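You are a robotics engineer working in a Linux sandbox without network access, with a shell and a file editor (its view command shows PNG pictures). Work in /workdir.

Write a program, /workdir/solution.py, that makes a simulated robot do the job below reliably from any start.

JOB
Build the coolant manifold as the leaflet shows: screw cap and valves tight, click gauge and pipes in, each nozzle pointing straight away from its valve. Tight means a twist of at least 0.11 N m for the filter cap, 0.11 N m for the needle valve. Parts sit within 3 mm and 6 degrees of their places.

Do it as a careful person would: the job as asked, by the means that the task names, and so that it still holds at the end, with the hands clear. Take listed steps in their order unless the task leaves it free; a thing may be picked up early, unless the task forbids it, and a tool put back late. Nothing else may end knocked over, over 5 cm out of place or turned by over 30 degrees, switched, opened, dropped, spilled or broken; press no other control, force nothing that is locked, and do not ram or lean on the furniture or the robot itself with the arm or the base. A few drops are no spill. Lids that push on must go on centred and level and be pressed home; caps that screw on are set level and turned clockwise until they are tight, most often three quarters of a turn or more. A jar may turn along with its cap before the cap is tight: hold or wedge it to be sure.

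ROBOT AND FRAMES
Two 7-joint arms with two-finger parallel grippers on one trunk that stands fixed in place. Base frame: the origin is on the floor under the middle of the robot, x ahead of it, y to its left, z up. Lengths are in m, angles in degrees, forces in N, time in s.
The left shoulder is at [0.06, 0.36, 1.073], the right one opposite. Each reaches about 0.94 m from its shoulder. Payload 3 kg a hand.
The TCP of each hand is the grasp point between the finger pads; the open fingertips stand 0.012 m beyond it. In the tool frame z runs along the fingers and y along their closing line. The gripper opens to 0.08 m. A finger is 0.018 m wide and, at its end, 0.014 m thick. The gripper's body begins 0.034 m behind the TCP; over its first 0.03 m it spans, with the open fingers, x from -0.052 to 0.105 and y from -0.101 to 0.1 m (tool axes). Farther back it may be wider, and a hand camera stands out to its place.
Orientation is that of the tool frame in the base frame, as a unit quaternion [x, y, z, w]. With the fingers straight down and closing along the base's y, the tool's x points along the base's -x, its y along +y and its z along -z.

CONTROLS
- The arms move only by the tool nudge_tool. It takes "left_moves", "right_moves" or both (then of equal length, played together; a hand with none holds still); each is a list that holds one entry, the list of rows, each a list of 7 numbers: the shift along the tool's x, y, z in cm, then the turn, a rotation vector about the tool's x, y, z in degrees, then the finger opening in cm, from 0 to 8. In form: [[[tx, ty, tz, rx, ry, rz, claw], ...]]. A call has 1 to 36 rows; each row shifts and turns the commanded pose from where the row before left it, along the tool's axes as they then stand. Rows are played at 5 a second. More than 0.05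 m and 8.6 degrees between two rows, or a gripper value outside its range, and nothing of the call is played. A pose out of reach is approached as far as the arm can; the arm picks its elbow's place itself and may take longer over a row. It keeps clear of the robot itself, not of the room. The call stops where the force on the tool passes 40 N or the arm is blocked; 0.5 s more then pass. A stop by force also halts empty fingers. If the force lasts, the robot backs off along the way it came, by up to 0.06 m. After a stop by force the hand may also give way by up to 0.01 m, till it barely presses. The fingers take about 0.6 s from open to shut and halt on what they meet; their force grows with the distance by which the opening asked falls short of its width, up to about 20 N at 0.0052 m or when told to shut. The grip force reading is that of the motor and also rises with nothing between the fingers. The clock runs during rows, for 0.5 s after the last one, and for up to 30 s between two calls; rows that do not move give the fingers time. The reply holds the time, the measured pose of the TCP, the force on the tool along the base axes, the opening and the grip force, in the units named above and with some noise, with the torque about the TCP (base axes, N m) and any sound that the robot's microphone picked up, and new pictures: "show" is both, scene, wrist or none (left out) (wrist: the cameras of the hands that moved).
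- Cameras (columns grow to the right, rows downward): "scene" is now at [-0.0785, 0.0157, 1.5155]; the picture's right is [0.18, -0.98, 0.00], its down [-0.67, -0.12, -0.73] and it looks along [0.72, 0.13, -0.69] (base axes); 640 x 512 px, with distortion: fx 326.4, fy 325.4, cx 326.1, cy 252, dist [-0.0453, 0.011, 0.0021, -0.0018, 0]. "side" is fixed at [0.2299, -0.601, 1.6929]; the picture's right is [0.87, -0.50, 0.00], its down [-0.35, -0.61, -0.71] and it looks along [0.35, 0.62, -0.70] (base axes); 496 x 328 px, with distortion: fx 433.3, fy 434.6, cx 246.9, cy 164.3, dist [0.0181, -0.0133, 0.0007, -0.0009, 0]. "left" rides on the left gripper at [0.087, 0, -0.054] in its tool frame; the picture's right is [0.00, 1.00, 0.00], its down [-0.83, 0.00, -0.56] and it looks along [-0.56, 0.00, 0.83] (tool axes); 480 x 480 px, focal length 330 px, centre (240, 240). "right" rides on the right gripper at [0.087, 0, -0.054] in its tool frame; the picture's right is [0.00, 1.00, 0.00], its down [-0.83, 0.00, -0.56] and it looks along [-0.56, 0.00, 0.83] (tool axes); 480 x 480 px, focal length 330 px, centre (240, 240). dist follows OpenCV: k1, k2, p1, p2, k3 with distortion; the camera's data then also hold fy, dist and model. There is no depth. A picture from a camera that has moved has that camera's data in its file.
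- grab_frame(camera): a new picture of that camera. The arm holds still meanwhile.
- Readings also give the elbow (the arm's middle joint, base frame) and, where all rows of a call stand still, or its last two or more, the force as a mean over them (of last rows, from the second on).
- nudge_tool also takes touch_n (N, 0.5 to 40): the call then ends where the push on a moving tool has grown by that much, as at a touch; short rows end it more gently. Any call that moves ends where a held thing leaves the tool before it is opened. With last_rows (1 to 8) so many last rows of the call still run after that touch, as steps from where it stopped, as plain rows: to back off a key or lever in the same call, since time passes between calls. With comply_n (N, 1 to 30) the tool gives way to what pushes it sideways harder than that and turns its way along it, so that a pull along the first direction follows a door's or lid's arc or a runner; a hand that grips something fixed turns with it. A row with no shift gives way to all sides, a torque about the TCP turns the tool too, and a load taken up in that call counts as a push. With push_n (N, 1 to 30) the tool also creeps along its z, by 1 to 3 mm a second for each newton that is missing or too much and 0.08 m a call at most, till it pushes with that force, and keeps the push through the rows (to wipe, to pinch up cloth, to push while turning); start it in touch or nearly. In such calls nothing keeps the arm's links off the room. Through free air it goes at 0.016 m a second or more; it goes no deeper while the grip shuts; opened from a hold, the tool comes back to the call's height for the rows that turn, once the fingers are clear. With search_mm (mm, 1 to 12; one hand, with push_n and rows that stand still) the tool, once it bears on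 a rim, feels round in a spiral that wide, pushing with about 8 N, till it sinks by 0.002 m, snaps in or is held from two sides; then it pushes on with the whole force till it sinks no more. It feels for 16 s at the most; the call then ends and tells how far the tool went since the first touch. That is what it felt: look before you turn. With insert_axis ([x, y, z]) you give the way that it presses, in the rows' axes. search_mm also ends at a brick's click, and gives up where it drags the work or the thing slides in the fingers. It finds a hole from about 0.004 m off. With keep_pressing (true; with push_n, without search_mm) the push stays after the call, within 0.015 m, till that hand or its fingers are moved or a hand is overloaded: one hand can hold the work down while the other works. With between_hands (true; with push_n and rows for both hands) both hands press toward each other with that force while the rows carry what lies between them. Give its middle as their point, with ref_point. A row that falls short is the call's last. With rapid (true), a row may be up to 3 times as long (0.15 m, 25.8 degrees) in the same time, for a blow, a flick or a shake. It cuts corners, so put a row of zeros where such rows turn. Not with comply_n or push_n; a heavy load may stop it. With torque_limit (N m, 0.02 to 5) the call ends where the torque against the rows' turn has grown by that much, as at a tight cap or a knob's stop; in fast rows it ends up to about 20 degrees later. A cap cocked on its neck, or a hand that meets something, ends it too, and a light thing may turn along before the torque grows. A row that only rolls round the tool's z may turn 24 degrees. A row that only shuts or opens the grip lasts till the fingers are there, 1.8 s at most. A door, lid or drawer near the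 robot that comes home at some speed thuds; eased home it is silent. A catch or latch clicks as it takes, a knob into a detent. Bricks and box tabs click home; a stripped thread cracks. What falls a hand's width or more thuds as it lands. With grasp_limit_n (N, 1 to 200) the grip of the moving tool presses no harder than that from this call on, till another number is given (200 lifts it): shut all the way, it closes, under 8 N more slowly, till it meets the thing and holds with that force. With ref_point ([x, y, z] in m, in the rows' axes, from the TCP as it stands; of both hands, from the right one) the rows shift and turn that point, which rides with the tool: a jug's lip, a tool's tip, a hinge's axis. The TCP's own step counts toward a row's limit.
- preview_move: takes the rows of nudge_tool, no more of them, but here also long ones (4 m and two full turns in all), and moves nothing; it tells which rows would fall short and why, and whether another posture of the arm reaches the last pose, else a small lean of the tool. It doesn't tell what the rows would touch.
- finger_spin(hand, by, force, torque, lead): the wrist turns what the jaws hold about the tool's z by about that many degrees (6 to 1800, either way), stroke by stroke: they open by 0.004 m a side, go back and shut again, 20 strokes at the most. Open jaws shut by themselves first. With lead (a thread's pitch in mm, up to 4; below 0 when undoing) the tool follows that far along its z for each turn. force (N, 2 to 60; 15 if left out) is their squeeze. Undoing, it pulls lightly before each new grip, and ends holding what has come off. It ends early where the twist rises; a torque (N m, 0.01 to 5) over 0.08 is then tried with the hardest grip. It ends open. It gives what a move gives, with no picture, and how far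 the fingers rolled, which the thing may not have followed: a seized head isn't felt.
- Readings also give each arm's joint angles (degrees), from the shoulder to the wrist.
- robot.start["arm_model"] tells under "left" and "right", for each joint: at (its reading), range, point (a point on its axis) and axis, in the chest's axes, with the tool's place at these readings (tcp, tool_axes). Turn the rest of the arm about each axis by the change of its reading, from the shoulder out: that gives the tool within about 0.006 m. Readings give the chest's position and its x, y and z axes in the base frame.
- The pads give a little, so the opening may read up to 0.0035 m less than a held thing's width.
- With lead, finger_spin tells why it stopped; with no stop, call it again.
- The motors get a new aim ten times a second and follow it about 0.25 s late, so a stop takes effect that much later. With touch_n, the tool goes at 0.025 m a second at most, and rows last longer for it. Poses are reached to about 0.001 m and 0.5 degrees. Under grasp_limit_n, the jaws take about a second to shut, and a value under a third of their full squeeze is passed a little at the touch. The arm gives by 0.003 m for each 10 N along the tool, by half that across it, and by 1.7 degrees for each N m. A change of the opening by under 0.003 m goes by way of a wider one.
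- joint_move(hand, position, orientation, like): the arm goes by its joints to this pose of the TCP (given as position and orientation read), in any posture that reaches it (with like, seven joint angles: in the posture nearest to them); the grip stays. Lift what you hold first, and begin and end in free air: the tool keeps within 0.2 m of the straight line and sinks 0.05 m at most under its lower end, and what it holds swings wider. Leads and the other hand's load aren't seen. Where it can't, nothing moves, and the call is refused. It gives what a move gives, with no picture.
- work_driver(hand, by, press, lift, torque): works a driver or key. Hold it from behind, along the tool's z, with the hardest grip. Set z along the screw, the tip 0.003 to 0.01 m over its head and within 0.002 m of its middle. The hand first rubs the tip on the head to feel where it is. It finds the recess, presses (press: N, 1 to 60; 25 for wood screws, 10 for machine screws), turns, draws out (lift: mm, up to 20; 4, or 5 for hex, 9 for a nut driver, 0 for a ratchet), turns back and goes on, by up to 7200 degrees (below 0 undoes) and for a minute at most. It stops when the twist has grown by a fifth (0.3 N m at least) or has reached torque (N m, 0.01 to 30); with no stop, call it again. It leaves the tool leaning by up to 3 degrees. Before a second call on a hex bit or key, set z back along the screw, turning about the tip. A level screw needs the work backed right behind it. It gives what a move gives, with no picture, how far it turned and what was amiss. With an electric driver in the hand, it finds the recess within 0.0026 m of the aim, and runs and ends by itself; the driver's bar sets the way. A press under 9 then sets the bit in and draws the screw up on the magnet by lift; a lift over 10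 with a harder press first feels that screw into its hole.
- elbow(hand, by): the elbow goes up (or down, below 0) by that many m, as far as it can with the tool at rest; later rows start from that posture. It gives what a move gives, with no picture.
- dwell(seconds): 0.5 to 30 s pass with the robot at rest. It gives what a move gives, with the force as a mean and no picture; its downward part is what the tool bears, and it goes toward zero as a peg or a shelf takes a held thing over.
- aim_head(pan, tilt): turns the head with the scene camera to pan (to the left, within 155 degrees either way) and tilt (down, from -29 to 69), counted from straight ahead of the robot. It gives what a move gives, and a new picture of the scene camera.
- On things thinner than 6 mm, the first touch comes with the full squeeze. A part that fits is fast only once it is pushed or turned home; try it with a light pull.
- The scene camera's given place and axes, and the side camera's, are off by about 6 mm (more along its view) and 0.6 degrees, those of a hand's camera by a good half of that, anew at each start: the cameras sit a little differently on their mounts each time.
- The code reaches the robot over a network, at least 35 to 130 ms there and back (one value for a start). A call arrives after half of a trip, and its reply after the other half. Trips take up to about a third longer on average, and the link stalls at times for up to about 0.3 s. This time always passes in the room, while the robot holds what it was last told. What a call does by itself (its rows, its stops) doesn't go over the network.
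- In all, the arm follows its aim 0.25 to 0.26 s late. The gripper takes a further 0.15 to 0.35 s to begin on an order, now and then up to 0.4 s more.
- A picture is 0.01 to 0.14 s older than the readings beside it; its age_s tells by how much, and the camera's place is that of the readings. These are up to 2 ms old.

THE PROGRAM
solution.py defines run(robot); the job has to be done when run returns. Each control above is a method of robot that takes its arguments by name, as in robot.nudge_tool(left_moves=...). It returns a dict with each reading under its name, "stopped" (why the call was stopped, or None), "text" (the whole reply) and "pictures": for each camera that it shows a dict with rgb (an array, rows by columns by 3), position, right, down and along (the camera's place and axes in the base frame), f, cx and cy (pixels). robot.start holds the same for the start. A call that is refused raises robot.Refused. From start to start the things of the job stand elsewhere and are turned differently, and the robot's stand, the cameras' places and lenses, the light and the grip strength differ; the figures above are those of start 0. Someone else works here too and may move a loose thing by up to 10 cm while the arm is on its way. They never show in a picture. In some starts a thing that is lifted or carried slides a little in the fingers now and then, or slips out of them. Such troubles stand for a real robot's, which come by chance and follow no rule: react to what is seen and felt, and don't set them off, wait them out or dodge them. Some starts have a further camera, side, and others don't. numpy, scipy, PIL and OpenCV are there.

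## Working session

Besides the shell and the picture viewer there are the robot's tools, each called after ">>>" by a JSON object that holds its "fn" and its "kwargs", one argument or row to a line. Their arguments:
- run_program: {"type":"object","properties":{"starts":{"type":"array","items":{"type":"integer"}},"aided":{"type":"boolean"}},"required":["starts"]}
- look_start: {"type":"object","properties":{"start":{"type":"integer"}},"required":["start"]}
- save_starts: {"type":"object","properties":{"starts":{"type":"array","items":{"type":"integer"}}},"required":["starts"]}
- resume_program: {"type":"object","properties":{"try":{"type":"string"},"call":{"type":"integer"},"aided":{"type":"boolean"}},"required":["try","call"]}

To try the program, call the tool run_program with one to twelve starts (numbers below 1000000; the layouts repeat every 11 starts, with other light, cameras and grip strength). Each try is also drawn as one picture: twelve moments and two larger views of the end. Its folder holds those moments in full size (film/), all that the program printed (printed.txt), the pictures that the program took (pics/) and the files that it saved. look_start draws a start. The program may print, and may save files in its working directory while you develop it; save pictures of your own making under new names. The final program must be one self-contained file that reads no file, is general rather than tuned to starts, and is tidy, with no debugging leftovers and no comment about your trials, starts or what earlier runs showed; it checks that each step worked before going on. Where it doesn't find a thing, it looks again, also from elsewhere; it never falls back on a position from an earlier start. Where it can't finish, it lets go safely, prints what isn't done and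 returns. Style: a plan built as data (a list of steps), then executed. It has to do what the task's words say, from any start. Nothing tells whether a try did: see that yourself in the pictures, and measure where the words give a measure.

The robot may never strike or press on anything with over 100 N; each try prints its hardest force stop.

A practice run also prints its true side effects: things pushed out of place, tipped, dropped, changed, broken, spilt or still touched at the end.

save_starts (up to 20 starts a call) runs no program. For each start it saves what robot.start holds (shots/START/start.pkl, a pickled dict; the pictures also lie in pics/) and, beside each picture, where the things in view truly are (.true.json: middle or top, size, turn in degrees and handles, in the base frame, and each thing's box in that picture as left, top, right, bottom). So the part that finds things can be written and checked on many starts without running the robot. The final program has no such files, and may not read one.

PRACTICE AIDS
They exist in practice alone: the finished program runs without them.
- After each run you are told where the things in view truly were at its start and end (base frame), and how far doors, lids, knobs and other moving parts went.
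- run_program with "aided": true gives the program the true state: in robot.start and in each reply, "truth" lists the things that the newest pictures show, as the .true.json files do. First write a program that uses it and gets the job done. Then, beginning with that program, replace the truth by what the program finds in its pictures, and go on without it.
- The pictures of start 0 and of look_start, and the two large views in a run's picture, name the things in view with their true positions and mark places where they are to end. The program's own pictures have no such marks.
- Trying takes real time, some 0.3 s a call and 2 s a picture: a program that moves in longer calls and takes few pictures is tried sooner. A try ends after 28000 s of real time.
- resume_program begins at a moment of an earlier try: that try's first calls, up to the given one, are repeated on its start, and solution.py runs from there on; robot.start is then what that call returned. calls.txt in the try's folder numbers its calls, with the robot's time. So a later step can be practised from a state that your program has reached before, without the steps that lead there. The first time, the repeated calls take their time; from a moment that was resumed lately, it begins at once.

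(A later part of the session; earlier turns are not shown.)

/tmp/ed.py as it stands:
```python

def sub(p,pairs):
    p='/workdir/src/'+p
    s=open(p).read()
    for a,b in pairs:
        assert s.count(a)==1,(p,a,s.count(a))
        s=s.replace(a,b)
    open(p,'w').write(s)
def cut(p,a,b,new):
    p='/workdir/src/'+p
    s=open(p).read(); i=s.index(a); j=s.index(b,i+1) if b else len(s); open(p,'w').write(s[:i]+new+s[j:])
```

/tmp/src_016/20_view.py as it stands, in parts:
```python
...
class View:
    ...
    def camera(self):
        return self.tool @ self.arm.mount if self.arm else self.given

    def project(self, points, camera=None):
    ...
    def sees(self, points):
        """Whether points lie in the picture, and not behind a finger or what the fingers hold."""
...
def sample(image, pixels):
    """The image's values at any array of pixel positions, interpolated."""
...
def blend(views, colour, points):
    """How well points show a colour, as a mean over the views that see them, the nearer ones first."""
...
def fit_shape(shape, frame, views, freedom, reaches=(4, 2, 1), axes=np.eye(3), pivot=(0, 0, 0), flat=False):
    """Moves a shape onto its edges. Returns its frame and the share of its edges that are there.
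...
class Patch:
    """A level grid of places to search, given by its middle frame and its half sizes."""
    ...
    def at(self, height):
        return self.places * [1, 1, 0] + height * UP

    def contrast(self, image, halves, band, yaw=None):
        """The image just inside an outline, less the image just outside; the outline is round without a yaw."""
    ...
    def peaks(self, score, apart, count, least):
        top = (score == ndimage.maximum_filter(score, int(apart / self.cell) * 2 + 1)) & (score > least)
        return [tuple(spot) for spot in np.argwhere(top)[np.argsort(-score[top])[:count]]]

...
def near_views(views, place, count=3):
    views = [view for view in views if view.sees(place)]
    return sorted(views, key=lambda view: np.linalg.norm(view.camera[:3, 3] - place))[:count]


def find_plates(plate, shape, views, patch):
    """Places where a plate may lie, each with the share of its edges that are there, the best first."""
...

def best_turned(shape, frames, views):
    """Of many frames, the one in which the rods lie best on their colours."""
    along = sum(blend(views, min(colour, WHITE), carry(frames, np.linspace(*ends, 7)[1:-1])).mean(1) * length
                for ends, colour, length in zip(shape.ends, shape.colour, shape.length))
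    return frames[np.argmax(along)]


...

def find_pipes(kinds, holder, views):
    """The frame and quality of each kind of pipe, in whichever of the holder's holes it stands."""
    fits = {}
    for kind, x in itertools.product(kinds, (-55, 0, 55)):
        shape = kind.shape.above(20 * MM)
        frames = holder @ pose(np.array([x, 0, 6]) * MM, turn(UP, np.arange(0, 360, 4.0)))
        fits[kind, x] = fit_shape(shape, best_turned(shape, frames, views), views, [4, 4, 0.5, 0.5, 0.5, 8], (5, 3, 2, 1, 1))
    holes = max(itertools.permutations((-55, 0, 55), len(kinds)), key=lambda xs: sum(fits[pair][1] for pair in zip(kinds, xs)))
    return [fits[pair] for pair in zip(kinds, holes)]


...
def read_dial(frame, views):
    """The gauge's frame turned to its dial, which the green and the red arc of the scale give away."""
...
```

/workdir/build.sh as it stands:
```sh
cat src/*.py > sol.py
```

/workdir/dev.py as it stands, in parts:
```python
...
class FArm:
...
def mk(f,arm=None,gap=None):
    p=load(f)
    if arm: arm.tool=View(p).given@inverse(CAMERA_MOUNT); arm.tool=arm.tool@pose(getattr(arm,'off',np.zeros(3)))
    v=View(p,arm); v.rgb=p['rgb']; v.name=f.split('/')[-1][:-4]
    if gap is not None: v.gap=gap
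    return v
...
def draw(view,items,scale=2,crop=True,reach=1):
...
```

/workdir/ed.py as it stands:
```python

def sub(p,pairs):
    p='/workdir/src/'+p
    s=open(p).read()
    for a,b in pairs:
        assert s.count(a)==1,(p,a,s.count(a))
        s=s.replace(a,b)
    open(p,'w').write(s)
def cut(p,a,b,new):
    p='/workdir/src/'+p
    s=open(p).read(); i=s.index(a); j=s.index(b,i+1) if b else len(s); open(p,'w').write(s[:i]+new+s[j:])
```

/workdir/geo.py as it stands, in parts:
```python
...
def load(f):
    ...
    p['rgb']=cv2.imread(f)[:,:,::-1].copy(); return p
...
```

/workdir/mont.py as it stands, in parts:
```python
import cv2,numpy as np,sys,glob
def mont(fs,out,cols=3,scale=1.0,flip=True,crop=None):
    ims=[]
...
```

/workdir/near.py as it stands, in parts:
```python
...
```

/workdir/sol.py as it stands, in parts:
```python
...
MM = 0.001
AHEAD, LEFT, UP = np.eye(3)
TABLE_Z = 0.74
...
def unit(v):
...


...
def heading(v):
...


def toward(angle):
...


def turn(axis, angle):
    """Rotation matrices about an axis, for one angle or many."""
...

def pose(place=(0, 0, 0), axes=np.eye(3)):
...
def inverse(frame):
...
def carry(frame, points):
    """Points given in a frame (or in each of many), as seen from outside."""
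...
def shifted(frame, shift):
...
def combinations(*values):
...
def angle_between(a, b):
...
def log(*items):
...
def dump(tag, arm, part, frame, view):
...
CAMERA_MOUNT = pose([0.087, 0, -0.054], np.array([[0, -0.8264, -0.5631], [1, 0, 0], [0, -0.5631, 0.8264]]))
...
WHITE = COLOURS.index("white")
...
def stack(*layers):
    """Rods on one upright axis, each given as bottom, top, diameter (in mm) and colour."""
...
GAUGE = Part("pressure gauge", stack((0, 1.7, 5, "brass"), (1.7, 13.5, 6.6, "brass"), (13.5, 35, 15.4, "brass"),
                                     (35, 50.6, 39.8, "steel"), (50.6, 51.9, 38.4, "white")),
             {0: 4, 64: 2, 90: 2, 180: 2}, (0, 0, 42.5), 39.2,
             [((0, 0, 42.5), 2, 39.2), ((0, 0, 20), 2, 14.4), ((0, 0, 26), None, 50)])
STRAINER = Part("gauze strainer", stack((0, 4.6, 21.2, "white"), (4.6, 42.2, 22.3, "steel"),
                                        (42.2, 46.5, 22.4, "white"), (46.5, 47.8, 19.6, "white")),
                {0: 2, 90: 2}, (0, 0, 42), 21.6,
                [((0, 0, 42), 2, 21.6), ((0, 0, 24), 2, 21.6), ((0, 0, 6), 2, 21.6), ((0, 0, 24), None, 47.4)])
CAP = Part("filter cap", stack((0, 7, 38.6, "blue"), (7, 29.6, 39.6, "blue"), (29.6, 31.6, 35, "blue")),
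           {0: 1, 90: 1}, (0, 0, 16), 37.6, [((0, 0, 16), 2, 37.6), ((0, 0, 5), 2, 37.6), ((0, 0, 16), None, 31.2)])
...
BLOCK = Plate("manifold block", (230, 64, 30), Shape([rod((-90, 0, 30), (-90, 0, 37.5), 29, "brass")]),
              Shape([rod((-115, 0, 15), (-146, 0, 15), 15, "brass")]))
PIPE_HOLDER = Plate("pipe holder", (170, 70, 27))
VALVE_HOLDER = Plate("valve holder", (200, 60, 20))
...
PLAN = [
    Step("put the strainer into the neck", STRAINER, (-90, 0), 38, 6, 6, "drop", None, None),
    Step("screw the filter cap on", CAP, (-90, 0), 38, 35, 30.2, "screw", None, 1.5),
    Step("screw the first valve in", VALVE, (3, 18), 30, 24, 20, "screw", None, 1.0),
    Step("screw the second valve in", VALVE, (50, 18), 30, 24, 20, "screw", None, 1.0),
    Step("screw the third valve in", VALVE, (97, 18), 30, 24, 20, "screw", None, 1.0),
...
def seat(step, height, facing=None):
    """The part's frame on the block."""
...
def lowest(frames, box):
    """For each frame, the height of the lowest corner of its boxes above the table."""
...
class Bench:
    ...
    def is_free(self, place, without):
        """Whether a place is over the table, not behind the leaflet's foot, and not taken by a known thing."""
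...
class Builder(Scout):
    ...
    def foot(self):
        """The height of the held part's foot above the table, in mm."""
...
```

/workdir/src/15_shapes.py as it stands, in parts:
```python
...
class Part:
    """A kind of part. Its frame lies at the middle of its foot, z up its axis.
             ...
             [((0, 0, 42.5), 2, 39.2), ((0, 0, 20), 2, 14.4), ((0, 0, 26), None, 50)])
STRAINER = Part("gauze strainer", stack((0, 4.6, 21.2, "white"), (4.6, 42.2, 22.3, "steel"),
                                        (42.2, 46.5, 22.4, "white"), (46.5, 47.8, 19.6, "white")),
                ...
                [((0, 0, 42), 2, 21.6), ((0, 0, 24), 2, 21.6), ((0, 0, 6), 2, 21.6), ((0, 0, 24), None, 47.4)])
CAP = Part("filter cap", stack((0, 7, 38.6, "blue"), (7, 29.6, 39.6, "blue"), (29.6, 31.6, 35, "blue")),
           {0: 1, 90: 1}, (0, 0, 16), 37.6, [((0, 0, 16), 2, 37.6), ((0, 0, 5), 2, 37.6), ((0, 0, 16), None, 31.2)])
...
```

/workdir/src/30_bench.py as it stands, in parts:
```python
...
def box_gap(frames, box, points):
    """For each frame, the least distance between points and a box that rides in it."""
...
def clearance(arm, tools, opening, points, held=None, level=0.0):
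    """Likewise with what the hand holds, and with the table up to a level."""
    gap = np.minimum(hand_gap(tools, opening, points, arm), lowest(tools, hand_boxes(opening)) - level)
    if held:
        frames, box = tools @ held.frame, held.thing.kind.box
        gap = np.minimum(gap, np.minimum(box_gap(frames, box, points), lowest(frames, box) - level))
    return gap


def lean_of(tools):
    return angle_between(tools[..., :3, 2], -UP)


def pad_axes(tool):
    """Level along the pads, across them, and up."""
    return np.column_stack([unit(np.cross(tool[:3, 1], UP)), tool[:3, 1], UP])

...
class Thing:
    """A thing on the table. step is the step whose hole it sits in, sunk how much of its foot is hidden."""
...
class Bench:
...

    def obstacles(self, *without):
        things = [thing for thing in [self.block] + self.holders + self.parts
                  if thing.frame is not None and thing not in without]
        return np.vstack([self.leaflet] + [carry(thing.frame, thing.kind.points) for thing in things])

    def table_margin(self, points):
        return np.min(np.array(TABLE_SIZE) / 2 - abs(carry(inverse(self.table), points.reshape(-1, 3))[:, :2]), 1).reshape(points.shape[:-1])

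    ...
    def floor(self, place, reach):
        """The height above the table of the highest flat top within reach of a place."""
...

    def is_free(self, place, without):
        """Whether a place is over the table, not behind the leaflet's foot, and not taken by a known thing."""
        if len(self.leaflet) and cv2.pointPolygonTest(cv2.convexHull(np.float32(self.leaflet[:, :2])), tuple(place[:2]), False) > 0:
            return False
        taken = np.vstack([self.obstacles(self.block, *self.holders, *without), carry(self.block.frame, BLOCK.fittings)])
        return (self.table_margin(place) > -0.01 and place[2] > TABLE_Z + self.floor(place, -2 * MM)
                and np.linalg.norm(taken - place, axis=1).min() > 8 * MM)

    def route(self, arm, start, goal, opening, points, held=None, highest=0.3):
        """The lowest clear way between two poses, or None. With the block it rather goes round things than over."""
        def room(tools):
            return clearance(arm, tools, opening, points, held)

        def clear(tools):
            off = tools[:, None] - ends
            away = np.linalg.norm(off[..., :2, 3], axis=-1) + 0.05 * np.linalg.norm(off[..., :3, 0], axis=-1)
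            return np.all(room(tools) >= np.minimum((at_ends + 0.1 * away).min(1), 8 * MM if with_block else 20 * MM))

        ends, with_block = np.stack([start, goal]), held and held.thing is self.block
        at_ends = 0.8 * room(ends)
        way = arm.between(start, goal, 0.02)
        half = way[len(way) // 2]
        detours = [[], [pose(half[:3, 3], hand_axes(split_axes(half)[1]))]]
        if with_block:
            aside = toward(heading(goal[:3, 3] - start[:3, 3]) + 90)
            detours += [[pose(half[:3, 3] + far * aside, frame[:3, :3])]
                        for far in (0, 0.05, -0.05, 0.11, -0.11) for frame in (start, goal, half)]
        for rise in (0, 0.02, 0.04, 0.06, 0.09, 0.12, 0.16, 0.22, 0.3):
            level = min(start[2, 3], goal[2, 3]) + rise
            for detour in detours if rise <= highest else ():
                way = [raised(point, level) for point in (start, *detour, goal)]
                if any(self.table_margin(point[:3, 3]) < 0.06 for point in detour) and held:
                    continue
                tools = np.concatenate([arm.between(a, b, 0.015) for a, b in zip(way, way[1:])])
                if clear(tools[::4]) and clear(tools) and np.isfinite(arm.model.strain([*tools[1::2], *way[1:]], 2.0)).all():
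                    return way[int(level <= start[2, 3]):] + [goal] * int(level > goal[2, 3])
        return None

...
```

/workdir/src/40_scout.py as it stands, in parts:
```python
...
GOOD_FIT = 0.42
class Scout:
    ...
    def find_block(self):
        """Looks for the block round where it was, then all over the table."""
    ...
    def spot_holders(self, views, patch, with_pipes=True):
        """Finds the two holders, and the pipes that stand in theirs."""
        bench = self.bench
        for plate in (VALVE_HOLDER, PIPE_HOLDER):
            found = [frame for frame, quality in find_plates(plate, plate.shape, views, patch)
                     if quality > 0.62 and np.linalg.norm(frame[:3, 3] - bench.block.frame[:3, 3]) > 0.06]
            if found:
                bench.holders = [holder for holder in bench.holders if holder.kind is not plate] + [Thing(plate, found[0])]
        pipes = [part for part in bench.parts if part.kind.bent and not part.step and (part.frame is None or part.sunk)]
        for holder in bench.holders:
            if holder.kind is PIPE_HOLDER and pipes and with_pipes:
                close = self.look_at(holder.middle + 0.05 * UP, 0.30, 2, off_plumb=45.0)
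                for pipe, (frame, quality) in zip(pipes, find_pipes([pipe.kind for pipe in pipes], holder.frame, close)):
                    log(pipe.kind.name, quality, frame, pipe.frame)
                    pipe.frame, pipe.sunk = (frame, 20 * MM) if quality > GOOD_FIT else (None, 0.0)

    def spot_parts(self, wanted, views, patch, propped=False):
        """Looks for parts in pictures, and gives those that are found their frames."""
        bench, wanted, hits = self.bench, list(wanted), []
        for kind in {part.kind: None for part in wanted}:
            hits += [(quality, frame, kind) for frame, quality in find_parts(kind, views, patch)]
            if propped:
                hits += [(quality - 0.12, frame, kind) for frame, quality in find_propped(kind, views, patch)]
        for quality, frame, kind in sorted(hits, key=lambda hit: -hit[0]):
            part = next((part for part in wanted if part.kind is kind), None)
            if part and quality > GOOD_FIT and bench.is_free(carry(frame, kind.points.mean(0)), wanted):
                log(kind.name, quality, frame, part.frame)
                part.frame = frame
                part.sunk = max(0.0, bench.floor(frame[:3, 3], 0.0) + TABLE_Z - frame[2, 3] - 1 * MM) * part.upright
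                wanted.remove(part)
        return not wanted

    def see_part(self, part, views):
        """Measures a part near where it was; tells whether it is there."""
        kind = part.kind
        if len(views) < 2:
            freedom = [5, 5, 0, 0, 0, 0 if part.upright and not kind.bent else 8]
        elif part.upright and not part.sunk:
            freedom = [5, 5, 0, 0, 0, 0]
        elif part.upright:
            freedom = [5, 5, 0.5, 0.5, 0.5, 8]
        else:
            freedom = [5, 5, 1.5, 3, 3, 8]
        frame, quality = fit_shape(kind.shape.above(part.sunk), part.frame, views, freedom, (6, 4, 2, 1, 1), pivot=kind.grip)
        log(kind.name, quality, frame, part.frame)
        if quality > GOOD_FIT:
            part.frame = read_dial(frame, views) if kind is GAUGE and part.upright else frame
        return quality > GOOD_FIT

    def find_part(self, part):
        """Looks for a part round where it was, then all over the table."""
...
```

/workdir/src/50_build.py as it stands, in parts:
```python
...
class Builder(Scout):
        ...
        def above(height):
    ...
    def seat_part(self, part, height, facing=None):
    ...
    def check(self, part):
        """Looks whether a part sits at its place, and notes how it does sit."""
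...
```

View /tmp/a.png

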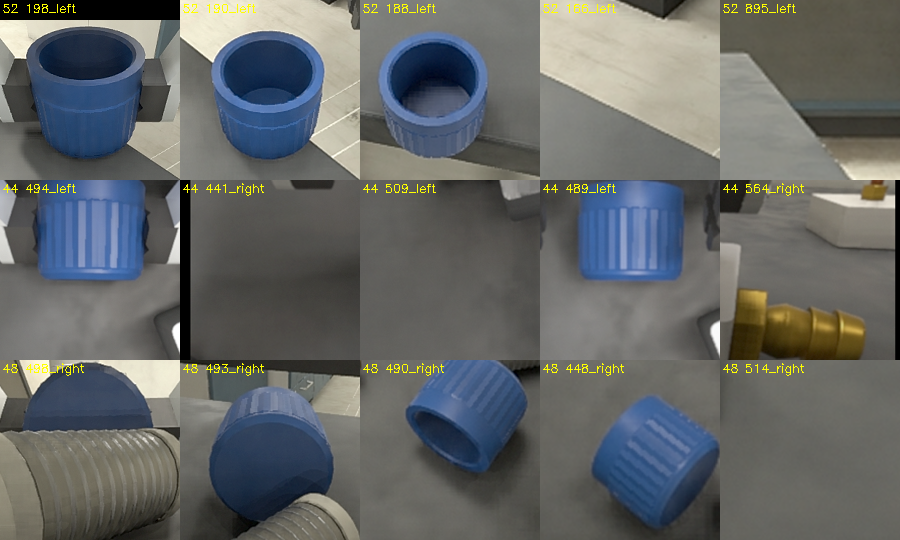

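```bash
cd /workdir && cat >> dev.py <<'E'
_M={}
def mounts(run):
    if run not in _M:
        _M[run]={}
        with open(f'/workdir/runs/{run}/dump.pkl','rb') as f:
            while True:
                try: d=pickle.load(f); _M[run][d['side']]=d['mount']
                except EOFError: break
    return _M[run]
def vw(run,*ns,gap=None):
    out=[]
    for n in ns:
        f=[f for f in glob.glob(f'/workdir/runs/{run}/pics/{n:03d}_*.png')][0]; side=f[:-4].split('_')[-1]
        a=FArm(side); a.mount=mounts(run).get(side,CAMERA_MOUNT); out.append(mk(f,a,gap))
    return out
def nums(run,a,b): return sorted(int(f.split('/')[-1].split('_')[0]) for f in glob.glob(f'/workdir/runs/{run}/pics/*_[lr]*.png') if a<=int(f.split('/')[-1].split('_')[0])<=b)
def fs(F): return "[%.0f %.0f %.0f az%.0f t%.0f]"%(*(F[:3,3]*1000),heading(F[:3,2]),angle_between(F[:3,2],UP))
E
cat > /tmp/e1.py <<'E'
exec(open('/tmp/ed.py').read())
cut('20_view.py','def best_turned(','def find_pipes(','''def colour_match(shape, frames, views):
    """For each frame, how well the rods lie on their colours. Steel may look dull or bright, so it counts least."""
    weights = np.minimum(shape.length, 12 * MM) * np.where(shape.colour > WHITE, 0.3, 1.0)
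    return sum(blend(views, min(colour, WHITE), carry(frames, np.linspace(*ends, 7)[1:-1])).mean(1) * weight
               for ends, colour, weight in zip(shape.ends, shape.colour, weights))


def best_turned(shape, frames, views):
    return frames[np.argmax(colour_match(shape, frames, views))]


def likely_places(shape, key, views, patch, levels, is_free, count=6):
    """Free places at which the pictures show one of a shape's rods, each with its nearest views."""
    radius = shape.radius[key]
    scores = np.array([patch.contrast(blend(views, min(shape.colour[key], WHITE), patch.at(level)), [radius * 1.1, 0], radius)
                       for level in levels])
    places = [patch.at(levels[scores[:, x, y].argmax()])[x, y] for x, y in patch.peaks(scores.max(0), radius, 60, 0.08)]
    places = ((place, near_views(views, place)) for place in places if is_free(place))
    return itertools.islice(((place, near) for place, near in places if near), count)


def find_parts(part, views, patch, is_free):
    """Likewise for a part that rests on the table."""
    found = []
    for rest, key in part.rests:
        middle = part.shape.ends[key].mean(0)
        centred = shifted(rest, -carry(rest, middle))
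        lying = abs(rest[2, 2]) < 0.99
        for place, near in likely_places(part.shape, key, views, patch, [carry(rest, middle)[2]], is_free):
            frames = [shifted(centred, place)]
            if lying:
                yaw, along = combinations(np.arange(0, 360, 5.0), (0, -4, 4, 8))
                turned = pose(place, turn(UP, yaw)) @ centred @ pose(along[:, None] * MM * UP)
                match = colour_match(part.shape, turned, near)
                tops = np.flatnonzero(match == ndimage.maximum_filter1d(match, 56, mode="wrap"))
                frames = turned[tops[np.argsort(-match[tops])[:2]]]
            found += [fit_shape(part.shape, frame, near, [8, 8, 0, 0, 0, 15 * lying], (5, 3, 2, 1), pivot=middle) for frame in frames]
    return found


def find_propped(part, views, patch, is_free):
    """Likewise for a part that lies any way round, as when it leans on something."""
    shape, key = part.shape, part.rests[0][1]
    middle, chance, found = shape.ends[key].mean(0), np.random.default_rng(0), []
    for place, near in likely_places(shape, key, views, patch, TABLE_Z + np.arange(8, 70, 5) * MM, is_free):
        frame = pose(place)
        for shift, spin, roll, tries in ((0, 9.0, 0, 4000), (2 * MM, 0.15, 2.0, 1000), (2 * MM, 0.1, 0.2, 600), (1 * MM, 0.05, 0, 600)):
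            spins = Rotation.from_rotvec(chance.normal(0, spin, (tries, 3))).as_matrix() @ turn(UP, np.degrees(chance.normal(0, roll, tries)))
            frames = frame @ pose(chance.normal(0, shift, (tries, 3)), spins) @ pose(-middle)
            frame = best_turned(shape, frames[lowest(frames, shape.ends[..., None, :].repeat(2, -2)) > 0], near) @ pose(middle)
        found.append(fit_shape(shape, frame @ pose(-middle), near, [5, 5, 5, 10, 10, 10], (6, 4, 3, 2, 1, 1), pivot=middle))
    return found


def right_way_round(part, frame, views):
    """The frame of the cap or the strainer, turned over if need be: the foot is the end that is darker within its rim."""
    def hollow(foot):
        points, total = carry(foot, face), 0.0
        for view in views:
            facing = unit(foot[:3, 3] - view.camera[:3, 3]) @ foot[:3, 2]
            if facing > 0.25 and view.sees(points).mean() > 0.8:
                rings = np.median(sample(view.grey, view.project(points)), 0)
                log("rings", facing, (rings - rings.max()).round(2))
                total += facing * (rings[-2:].max() - np.median(rings[:-2]) - 0.15)
        return total

    radii = part.shape.radius[0] * np.array([0.4, 0.55, 0.7, 0.86, 0.93])
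    face = toward(np.arange(0, 360, 15.0))[:, None] * radii[:, None]
    over = frame @ pose(part.box[1, 2] * UP, turn(AHEAD, 180))
    return over if hollow(over) > hollow(frame) else frame


''')
E
python /tmp/e1.py && sh build.sh && cat > t11.py <<'E'
from dev import *
sol.log=lambda *a:print('     ',*a)
for s,c,a,b in [(44,(656,42),102,108),(46,(700,99),102,110),(47,(603,-282),98,110),(48,(700,-94),100,112)]:
    run='017_start%d'%s; ns=nums(run,a,b); V=vw(run,*ns); t=time.time()
    f=sorted(find_parts(STRAINER,V,Patch(pose([c[0]/1e3,c[1]/1e3,.76]),(.06,.06)),lambda p:True),key=lambda h:-h[1])
    print(s,ns,'%.1fs'%(time.time()-t),*['%.2f %s'%(q,fs(F)) for F,q in f[:3]])
    print('   ->',fs(right_way_round(STRAINER,f[0][0],V)))
for s,c,ns in [(52,(553,-187),(188,193)),(48,(640,-115),(490,493)),(48,(640,-115),(448,)),(44,(639,-53),nums('017_start44',470,489))]:
    run='017_start%d'%s; V=vw(run,*ns); t=time.time()
    f=sorted(find_parts(CAP,V,Patch(pose([c[0]/1e3,c[1]/1e3,.76]),(.06,.06)),lambda p:True),key=lambda h:-h[1])
    print(s,ns,'%.1fs'%(time.time()-t),*['%.2f %s'%(q,fs(F)) for F,q in f[:3]])
    print('   ->',fs(right_way_round(CAP,f[0][0],V)))
E
OMP_NUM_THREADS=1 python t11.py
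```

```text
44 [107] 0.7s 0.42 [656 47 740 az0 t0] 0.40 [608 35 751 az8 t90] 0.31 [602 -18 751 az92 t90]
      rings 0.9696395271521105 [ 0.   -0.15 -0.21 -0.13 -0.18]
   -> [656 47 740 az0 t0]
46 [104, 106, 109] 0.6s 0.38 [676 58 751 az87 t90] 0.38 [679 105 751 az-93 t90] 0.21 [674 71 740 az0 t0]
      rings 0.5664621214229528 [-0.49 -0.3  -0.12 -0.08  0.  ]
      rings 0.3242407961772789 [-0.01  0.   -0.01 -0.06 -0.13]
   -> [679 106 751 az-93 t90]
47 [101, 104, 106] 1.5s 0.44 [603 -258 751 az-91 t90] 0.36 [601 -310 751 az88 t90] 0.17 [553 -275 751 az8 t90]
      rings 0.606697843501827 [ 0.   -0.01 -0.03 -0.03 -0.03]
      rings 0.3982424835419667 [-0.01 -0.    0.   -0.04 -0.05]
   -> [602 -305 751 az89 t90]
48 [104, 106, 108] 0.7s 0.59 [721 -104 751 az154 t90] 0.53 [678 -84 751 az-25 t90] 0.20 [726 -62 751 az-149 t90]
      rings 0.580217531454107 [ 0.   -0.   -0.01 -0.03 -0.1 ]
      rings 0.4249274025209968 [-0.    0.   -0.01 -0.03 -0.05]
   -> [721 -104 751 az154 t90]Traceback (most recent call last):
  File "/workdir/t11.py", line 9, in <module>
    run='017_start%d'%s; V=vw(run,*ns); t=time.time()
                           ~~^^^^^^^^^
  File "/workdir/dev.py", line 89, in vw
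    f=[f for f in glob.glob(f'/workdir/runs/{run}/pics/{n:03d}_*.png')][0]; side=f[:-4].split('_')[-1]
      ~~~~~~~~~~~~~~~~~~~~~~~~~~~~~~~~~~~~~~~~~~~~~~~~~~~~~~~~~~~~~~~~~^^^
IndexError: list index out of range
```

```bash
cd /workdir && cat > t8.py <<'E'
from dev import *
sol.log=lambda *a:None
ims=[]
for s,c,a,b in [(46,(679,80),102,110),(47,(603,-282),98,110),(48,(700,-94),100,112)]:
    run='017_start%d'%s; ns=nums(run,a,b); V=vw(run,*ns); t=time.time()
    f=sorted(find_parts(STRAINER,V,Patch(pose([c[0]/1e3,c[1]/1e3,.76]),(.06,.06)),lambda p:True),key=lambda h:-h[1])
    F=right_way_round(STRAINER,f[0][0],V)
    for v in V:
        G,q=fit_shape(STRAINER.shape,F,[v],[8,8,0,0,0,8],(3,2,1,1)); print(s,v.name,fs(G),round(q,2))
        ims.append(draw(v,[(STRAINER.shape,G)],4))
mont(ims,'/tmp/a.png',3,flip=False)
E
OMP_NUM_THREADS=1 python t8.py
```

```text
46 104_left [675 63 751 az85 t90] 0.7
46 106_left [677 62 751 az87 t90] 0.59
46 109_left [676 64 751 az86 t90] 0.46
47 101_right [603 -307 751 az89 t90] 0.65
47 104_right [601 -305 751 az88 t90] 0.52
47 106_right [598 -307 751 az86 t90] 0.61
48 104_right [720 -107 751 az153 t90] 0.72
48 106_right [722 -104 751 az155 t90] 0.67
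48 108_right [720 -105 751 az154 t90] 0.58
```

View /tmp/a.png

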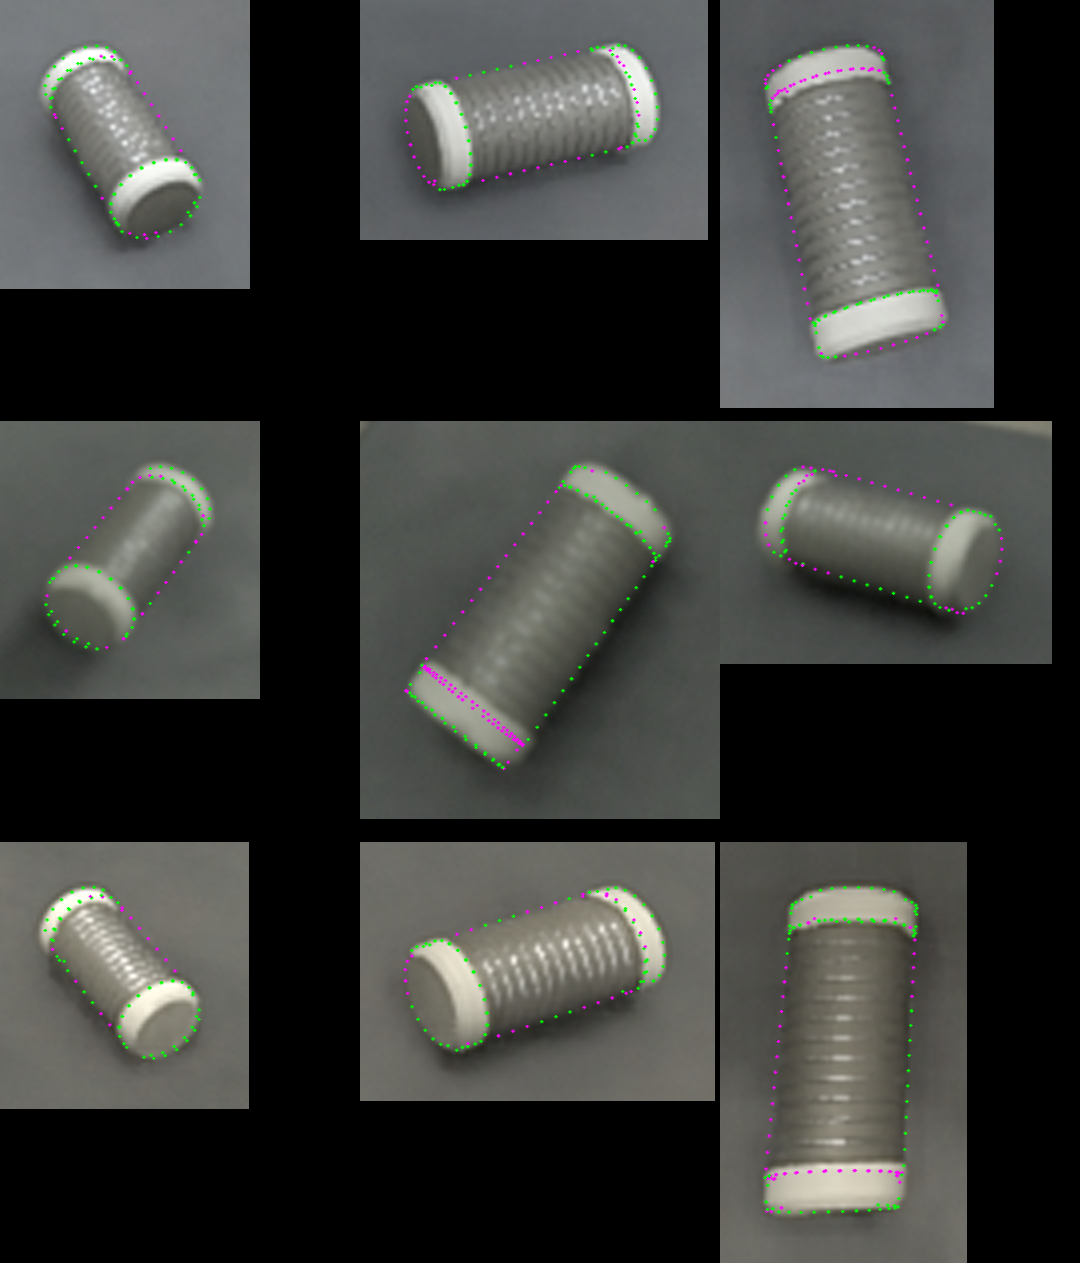

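```bash
cd /workdir && cat > t8.py <<'E'
from dev import *
sol.log=lambda *a:None
L=[]
for s,c,a,b in [(46,(679,80),102,110),(47,(603,-282),98,110),(48,(700,-94),100,112)]:
    run='017_start%d'%s; ns=nums(run,a,b); V=vw(run,*ns)
    f=sorted(find_parts(STRAINER,V,Patch(pose([c[0]/1e3,c[1]/1e3,.76]),(.06,.06)),lambda p:True),key=lambda h:-h[1])
    L+=[(f[0][0],v) for v in V]
U=[]
import re
for s in range(33,44):
    run='016_start%d'%s
    m=[l for l in open(f'runs/{run}/log.txt') if 'gauze strainer' in l][1]; x,y=map(float,re.findall(r'\[(\S+) (\S+)',m)[0]); F=pose([x/1e3,y/1e3,.74])
    from near import near
    for f in near(run,x,y,770,3,before=88):
        U.append((F,vw(run,int(f.split('/')[-1][:3]))[0]))
def sym(a,b,d,e,g): return stack((0,a,g,'white'),(a,b,d,'white'),(b,47.8-b,e,'steel'),(47.8-b,47.8-a,d,'white'),(47.8-a,47.8,g,'white'))
for name,sh in [('old',STRAINER.shape)]+[(p,sym(*p)) for p in [(1.3,5.6,22.4,22.3,19.6),(1.3,5.6,22.4,21,19.6),(1.3,5.6,22.4,20,19.6),(1.3,5.2,22.4,21,19.6),(1.3,6,22.4,21,19.6),(1.,5.6,22,21,20.)]]:
    print(name,np.mean([fit_shape(sh,F,[v],[8,8,0,0,0,8],(3,2,1,1))[1] for F,v in L]).round(3),np.percentile([fit_shape(sh,F,[v],[8,8,0,0,0,0],(3,2,1,1))[1] for F,v in U],(10,50,90)).round(3))
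E
OMP_NUM_THREADS=1 python t8.py
```

```text
old 0.601 [0.645 0.755 0.804]
(1.3, 5.6, 22.4, 22.3, 19.6) 0.688 [0.635 0.748 0.8  ]
(1.3, 5.6, 22.4, 21, 19.6) 0.711 [0.668 0.737 0.808]
(1.3, 5.6, 22.4, 20, 19.6) 0.701 [0.615 0.717 0.793]
(1.3, 5.2, 22.4, 21, 19.6) 0.652 [0.647 0.718 0.805]
(1.3, 6, 22.4, 21, 19.6) 0.708 [0.676 0.744 0.805]
(1.0, 5.6, 22, 21, 20.0) 0.703 [0.606 0.683 0.766]
```

```bash
cd /workdir && cat > /tmp/e1.py <<'E'
exec(open('/tmp/ed.py').read())
cut('15_shapes.py','STRAINER = Part(','CAP = Part(','''STRAINER = Part("gauze strainer", stack((0, 1.3, 19.6, "white"), (1.3, 5.8, 22.4, "white"), (5.8, 42, 21, "steel"),
                                        (42, 46.5, 22.4, "white"), (46.5, 47.8, 19.6, "white")),
                {0: 3, 90: 3}, (0, 0, 42), 21.6,
                [((0, 0, 42), 2, 21.6), ((0, 0, 24), 2, 21), ((0, 0, 6), 2, 21.6), ((0, 0, 24), None, 47.4)])
''')
cut('20_view.py','def right_way_round(','def find_pipes(','''def right_way_round(part, frame, views):
    """A part's frame, turned over if need be. The cap's foot is its dark mouth; the strainer's ends are alike."""
    def hollow(foot):
        rings = carry(foot, toward(np.arange(0, 360, 15.0))[:, None] * np.array([[8], [11], [13], [17.4]]) * MM)
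        total = 0.0
        for view in views:
            facing = unit(foot[:3, 3] - view.camera[:3, 3]) @ foot[:3, 2]
            if facing > 0.25 and view.sees(rings).mean() > 0.8:
                grey = sample(view.grey, view.project(rings))
                log("rings", facing, (np.median(grey - grey[:, 3:], 0)).round(2), np.percentile(grey[:, 3:] - grey[:, :3], 70))
                total += facing * (np.percentile(grey[:, 3:] - grey[:, :3], 70) - 0.15)
        return total

    over = frame @ pose(part.box[1, 2] * UP, turn(AHEAD, 180))
    if part is CAP:
        return over if hollow(over) > hollow(frame) + 0.02 else frame
    return over if part is STRAINER and frame[:3, 2] @ (UP - 0.3 * unit(frame[:3, 3] * [1, 1, 0])) < -0.05 else frame


''')
E
python /tmp/e1.py && sh build.sh && cat > t11.py <<'E'
from dev import *
from near import near
import re
sol.log=lambda *a:print('     ',*[np.round(x,2) if not isinstance(x,str) else x for x in a])
C=[('017_start52',(553,-187),nums('017_start52',183,193)),('017_start48',(640,-115),(490,493)),('017_start48',(640,-115),(448,)),('017_start44',(639,-53),nums('017_start44',470,489))]
for s in range(33,44,2):
    run='016_start%d'%s
    m=[l for l in open(f'runs/{run}/log.txt') if 'filter cap' in l][1]; x,y=map(float,re.findall(r'\[(\S+) (\S+)',m)[0])
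    C.append((run,(x,y),[int(f.split('/')[-1][:3]) for f in near(run,x,y,770,3,before=110)]))
for run,c,ns in C:
    V=vw(run,*ns); t=time.time()
    f=sorted(find_parts(CAP,V,Patch(pose([c[0]/1e3,c[1]/1e3,.76]),(.06,.06)),lambda p:True),key=lambda h:-h[1])
    print(run,ns,'%.1fs'%(time.time()-t),*['%.2f %s'%(q,fs(F)) for F,q in f[:3]])
    print('   ->',fs(right_way_round(CAP,f[0][0],V)))
E
OMP_NUM_THREADS=1 python t11.py
```

```text
017_start52 [184, 186, 188, 190] 0.3s 0.65 [551 -185 740 az0 t0] 0.26 [545 -169 760 az-64 t90] 0.21 [561 -196 760 az122 t90]
      rings 0.86 [-1.4  -1.21 -1.18  0.  ] 1.4
      rings 0.71 [-1.05 -0.99 -0.92  0.  ] 1.15
   -> [551 -185 772 az-90 t180]
017_start48 (490, 493) 0.2s 0.66 [639 -115 760 az20 t90] 0.22 [657 -108 740 az0 t0] 0.19 [648 -128 760 az67 t90]
      rings 0.87 [-0.08 -0.04 -0.03  0.  ] 0.1
      rings 0.35 [-0.26 -0.29 -0.28  0.  ] 0.33
   -> [639 -115 760 az20 t90]
017_start48 (448,) 0.1s 0.32 [652 -111 740 az0 t0] 0.20 [671 -113 760 az172 t90] 0.19 [640 -109 760 az-7 t90]
      rings 0.93 [0.25 0.13 0.07 0.  ] -0.06
   -> [652 -111 740 az0 t0]
017_start44 [470, 472, 474, 480, 482, 487, 489] 0.2s 0.71 [626 -81 760 az66 t90] 0.57 [638 -53 760 az-114 t90] 0.27 [631 -70 740 az0 t0]
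      rings 0.46 [-0.19 -0.18 -0.19  0.  ] 0.29
      rings 0.34 [-0.4  -0.38 -0.33  0.  ] 0.45
   -> [626 -81 760 az66 t90]
016_start33 [74, 18, 0] 0.3s 0.68 [629 -118 740 az0 t0] 0.30 [612 -120 760 az3 t90] 0.28 [622 -132 760 az68 t90]
      rings 0.91 [0.09 0.09 0.09 0.  ] -0.07
      rings 0.93 [0.16 0.15 0.16 0.  ] -0.03
      rings 0.72 [0.12 0.11 0.07 0.  ] -0.04
   -> [629 -118 740 az0 t0]
016_start35 [18, 53] 0.1s 0.88 [653 -201 740 az0 t0] 0.30 [661 -211 760 az118 t90] 0.30 [645 -184 760 az-60 t90]
      rings 0.9 [0.12 0.12 0.12 0.  ] -0.1
      rings 0.6 [0.05 0.05 0.05 0.  ] -0.0
   -> [653 -201 740 az0 t0]
016_start37 [110, 87, 18] 0.3s 0.83 [607 -240 740 az0 t0] 0.26 [597 -233 760 az-36 t90] 0.18 [613 -255 760 az111 t90]
      rings 0.84 [0.06 0.07 0.08 0.  ] -0.02
      rings 0.91 [0.1  0.09 0.1  0.  ] -0.07
   -> [607 -240 740 az0 t0]
016_start39 [24, 18, 0] 0.3s 0.72 [676 -212 740 az0 t0] 0.40 [685 -222 760 az130 t90] 0.30 [659 -214 760 az9 t90]
      rings 0.96 [0.18 0.18 0.18 0.  ] -0.11
      rings 0.87 [0.06 0.06 0.06 0.  ] -0.05
      rings 0.69 [0.11 0.04 0.02 0.  ] -0.01
   -> [676 -212 740 az0 t0]
016_start41 [110, 53, 23] 0.2s 0.80 [631 -124 740 az0 t0] 0.26 [635 -110 760 az-102 t90] 0.25 [627 -141 760 az76 t90]
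      rings 0.86 [-0.04 -0.03 -0.03  0.  ] 0.06
      rings 0.93 [0.19 0.18 0.18 0.  ] -0.18
      rings 0.98 [0.14 0.15 0.15 0.  ] -0.06
   -> [631 -124 740 az0 t0]
016_start43 [58, 108, 18] 0.3s 0.85 [746 -274 740 az0 t0] 0.31 [748 -256 760 az-114 t90] 0.21 [742 -266 760 az-61 t90]
      rings 0.69 [0.02 0.02 0.02 0.  ] -0.02
      rings 0.42 [0.05 0.05 0.05 0.  ] -0.01
      rings 0.78 [0.04 0.04 0.04 0.  ] -0.02
   -> [746 -274 740 az0 t0]
```

```bash
cd /workdir && cat > /tmp/e1.py <<'E'
exec(open('/tmp/ed.py').read())
sub('20_view.py',[('''                log("rings", facing, (np.median(grey - grey[:, 3:], 0)).round(2), np.percentile(grey[:, 3:] - grey[:, :3], 70))
''',''),('70) - 0.15)','70) - 0.2)')])
cut('30_bench.py','    def is_free(','    def route(','''    def vacancy(self, without):
        """A test of whether a place is over the table, not behind the leaflet's foot, and not taken by a known thing."""
        taken = np.vstack([self.obstacles(self.block, *self.holders, *without), carry(self.block.frame, BLOCK.fittings)])
        foot = cv2.convexHull(np.float32(self.leaflet[:, :2])) if len(self.leaflet) else None

        def is_free(place):
            return ((foot is None or cv2.pointPolygonTest(foot, tuple(place[:2]), False) < 0)
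                    and self.table_margin(place) > -0.01 and place[2] > TABLE_Z + self.floor(place, -2 * MM)
                    and np.linalg.norm(taken - place, axis=1).min() > 8 * MM)
        return is_free

    def buried(self, kind, frame):
        """Whether a part would reach deeper into the block than any hole lets it."""
        local = carry(inverse(self.block.frame) @ frame, kind.points)
        return np.all(abs(local) < BLOCK.size * [0.48, 0.45, 0.25], 1).any()

''')
cut('40_scout.py','        for plate in (VALVE_HOLDER, PIPE_HOLDER):','        pipes = [part for','''        hits = [(quality, Thing(plate, frame)) for plate in (VALVE_HOLDER, PIPE_HOLDER)
                for frame, quality in find_plates(plate, plate.shape, views, patch)[::-1] if quality > 0.62]
        found = {}
        for _, new in sorted(hits, key=lambda hit: -hit[0]):
            old = [holder for holder in bench.holders if holder.kind is new.kind]
            others = [plate for plate in [bench.block] + bench.holders if plate not in old]
            apart = box_gap(new.frame[None], new.kind.box * [0.8, 0.7, 2], bench.points(others))[0] > 0
            if new.kind not in found and apart and all(np.linalg.norm(holder.middle - new.middle) < 0.15 for holder in old):
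                found[new.kind] = new
                bench.holders = others[1:] + [new]
''')
cut('40_scout.py','        bench, wanted, hits = self.bench','                part.sunk = max(0.0, bench.floor','''        bench, wanted, hits = self.bench, list(wanted), []
        is_free = bench.vacancy(wanted)
        for kind in {part.kind: None for part in wanted}:
            hits += [(quality, frame, kind) for frame, quality in find_parts(kind, views, patch, is_free)]
            if propped:
                hits += [(quality - 0.12, frame, kind) for frame, quality in find_propped(kind, views, patch, is_free)]
        for quality, frame, kind in sorted(hits, key=lambda hit: -hit[0]):
            part = next((part for part in wanted if part.kind is kind), None)
            middle = carry(frame, kind.points.mean(0))
            if part and quality > GOOD_FIT and bench.vacancy(wanted)(middle) and not bench.buried(kind, frame):
                log(kind.name, quality, frame, part.frame)
                part.frame = frame = right_way_round(kind, frame, near_views(views, middle))
''')
cut('40_scout.py','        frame, quality = fit_shape(kind.shape.above(part.sunk), part.frame, views, freedom','        return quality > GOOD_FIT','''        frame, quality = max((fit_shape(kind.shape.above(part.sunk), part.frame, views, freedom, reaches, pivot=kind.grip)
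                              for reaches in ((6, 4, 2, 1, 1), (2, 1, 1))), key=lambda fit: fit[1])
        log(kind.name, quality, frame, part.frame)
        if quality > GOOD_FIT:
            part.frame = read_dial(frame, views) if kind is GAUGE and part.upright else right_way_round(kind, frame, views)
''')
cut('30_bench.py','    def obstacles(','    def table_margin(','''    @staticmethod
    def points(things):
        return np.vstack([np.zeros((0, 3))] + [carry(thing.frame, thing.kind.points) for thing in things if thing.frame is not None])

    def obstacles(self, *without):
        return np.vstack([self.leaflet, self.points(thing for thing in [self.block] + self.holders + self.parts if thing not in without)])

''')
sub('40_scout.py',[("find_plates(plate, plate.shape, views, patch)[::-1] if","find_plates(plate, plate.shape, views, patch) if"),
("        found = {}\n","        found = []\n"),("                found[new.kind] = new\n","                found.append(new.kind)\n")])
sub('50_build.py',[('''            if held:
                held.thing.frame = arm.tool @ held.frame
                self.find_part(held.thing)
        self.find_block()
''','''            if held:
                self.find_fallen(held.thing, arm.tool @ held.frame)
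        self.find_block()

    def find_fallen(self, part, frame):
        """Looks for a part that has left the fingers. Over the neck, the strainer may have fallen into its place."""
        step, part.frame = PLAN[0], frame
        if part.kind is not step.part or np.linalg.norm((self.bench.block.frame @ seat(step, 0) - frame)[:2, 3]) > 0.03:
            return self.find_part(part)
        part.step, part.fast = step, True
        self.seat_part(part, step.home)
        return self.check(part)
''')])
E
python /tmp/e1.py && sh build.sh && cat t9.py && python -c "import sol"
```

```text
import sys; sys.path.insert(0,'/workdir')
from dev import *
import copy
sol.log=lambda *a:None
BS=pickle.load(open("/tmp/benches.pkl","rb"))
def random_bench(seed):
    r=np.random.default_rng(seed); L=r.integers(11); b0=BS[L]
    b=Bench(b0.arms,b0.table,b0.leaflet[b0.leaflet[:,2]<.751]-.01*UP); b.unknown=.045; T=b.table
    if L==5: b.arms=b.arms[1:]
    def free(kind,F,gap):
        P=carry(F,kind.points)
        return b.table_margin(P).min()>.01 and box_gap(F[None],kind.box+[[0,0,-1],[0,0,1]],b.obstacles())[0]>gap
    def rnd(x,y,yaw): return T@pose([r.uniform(*x),r.uniform(*y),0],turn(UP,r.uniform(*yaw)))
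    while True:
        F=rnd((-.18,-.05),(-.11,.08),(0,360))
        if free(BLOCK,F,0.0): b.block.frame=F; break
    for kind,a in ((PIPE_HOLDER,((-.17,-.01),(-.31,-.16),(50,127))),(VALVE_HOLDER,((-.23,-.16),(.27,.31),(-120,-88)))):
        for _ in range(500):
            F=rnd(*a)
            if free(kind,F,.015): break
        b.holders.append(Thing(kind,F))
    H=b.holders[0].frame
    for p,x,yaw in zip(b.parts[6:],(0,-55,55),(-100,-75,-90)): p.frame=H@pose([x*MM,0,.006],turn(UP,yaw)); p.sunk=.02
    for p in b.parts[:6]:
        y={'gauze':(-.42,.08),'filte':(-.4,.03),'needl':(-.13,.43),'press':(.05,.49)}[p.kind.name[:5]]
        while True:
            F=rnd((-.33,-.04),y,(0,360))
            if free(p.kind,F,.02) and min(np.linalg.norm((F[:3,3]-a.model.shoulder)[:2]) for a in b.arms)<.82: p.frame=F; break
    return L,b
def plan(b):
    B=Builder.__new__(Builder); B.bench=b; todo=list(PLAN); out=[]
    for _ in range(8):
        if not todo: break
        goals=b.block_goals(todo); c=None if goals and goals[0][0] is b.block.frame else b.plan_carry(goals)
        st=[s for f,s,_ in goals if f is b.block.frame]
        if c:
            g,goal,served=c; F=goal@inverse(g.tool)@b.block.frame; out.append('c%.0f%s:%d'%(g.cost,g.arm.side[0],served)); b.set_block(F)
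        elif st: served=st[0]; out.append('stay:%d'%served)
        else:
            p=b.plan_pull()
            if not p: out.append('STUCK(%d)'%len(goals)); break
            b.set_block(shifted(b.block.frame,p[1][:3,3]-p[0].tool[:3,3])); out.append('pull'); continue
        for s in todo[:served]:
            p=[p for p in b.parts if p.kind is s.part and not p.step][0]
            g=B.choose_grasp(p,s)
            direct=g and np.isfinite(b.put_costs(g.arm,p,g.frame,g.width,b.seat_frames(s)).min())
            if not direct: out.append(p.kind.name[:3]+('*' if g else ' NONE'))
            p.step=s; B.seat_part(p,s.home)
        todo=todo[served:]
    return out
if __name__=='__main__':
    for seed in range(int(sys.argv[1]),int(sys.argv[2])):
        L,b=random_bench(seed); t=time.time(); out=plan(b); print(seed,'L%d'%L,*out,'t%.0f'%(time.time()-t),flush=True)
        if any('STUCK' in o or 'NONE' in o for o in out): cv2.imwrite('/tmp/stuck%d.png'%seed,plot(b)[:260])
```

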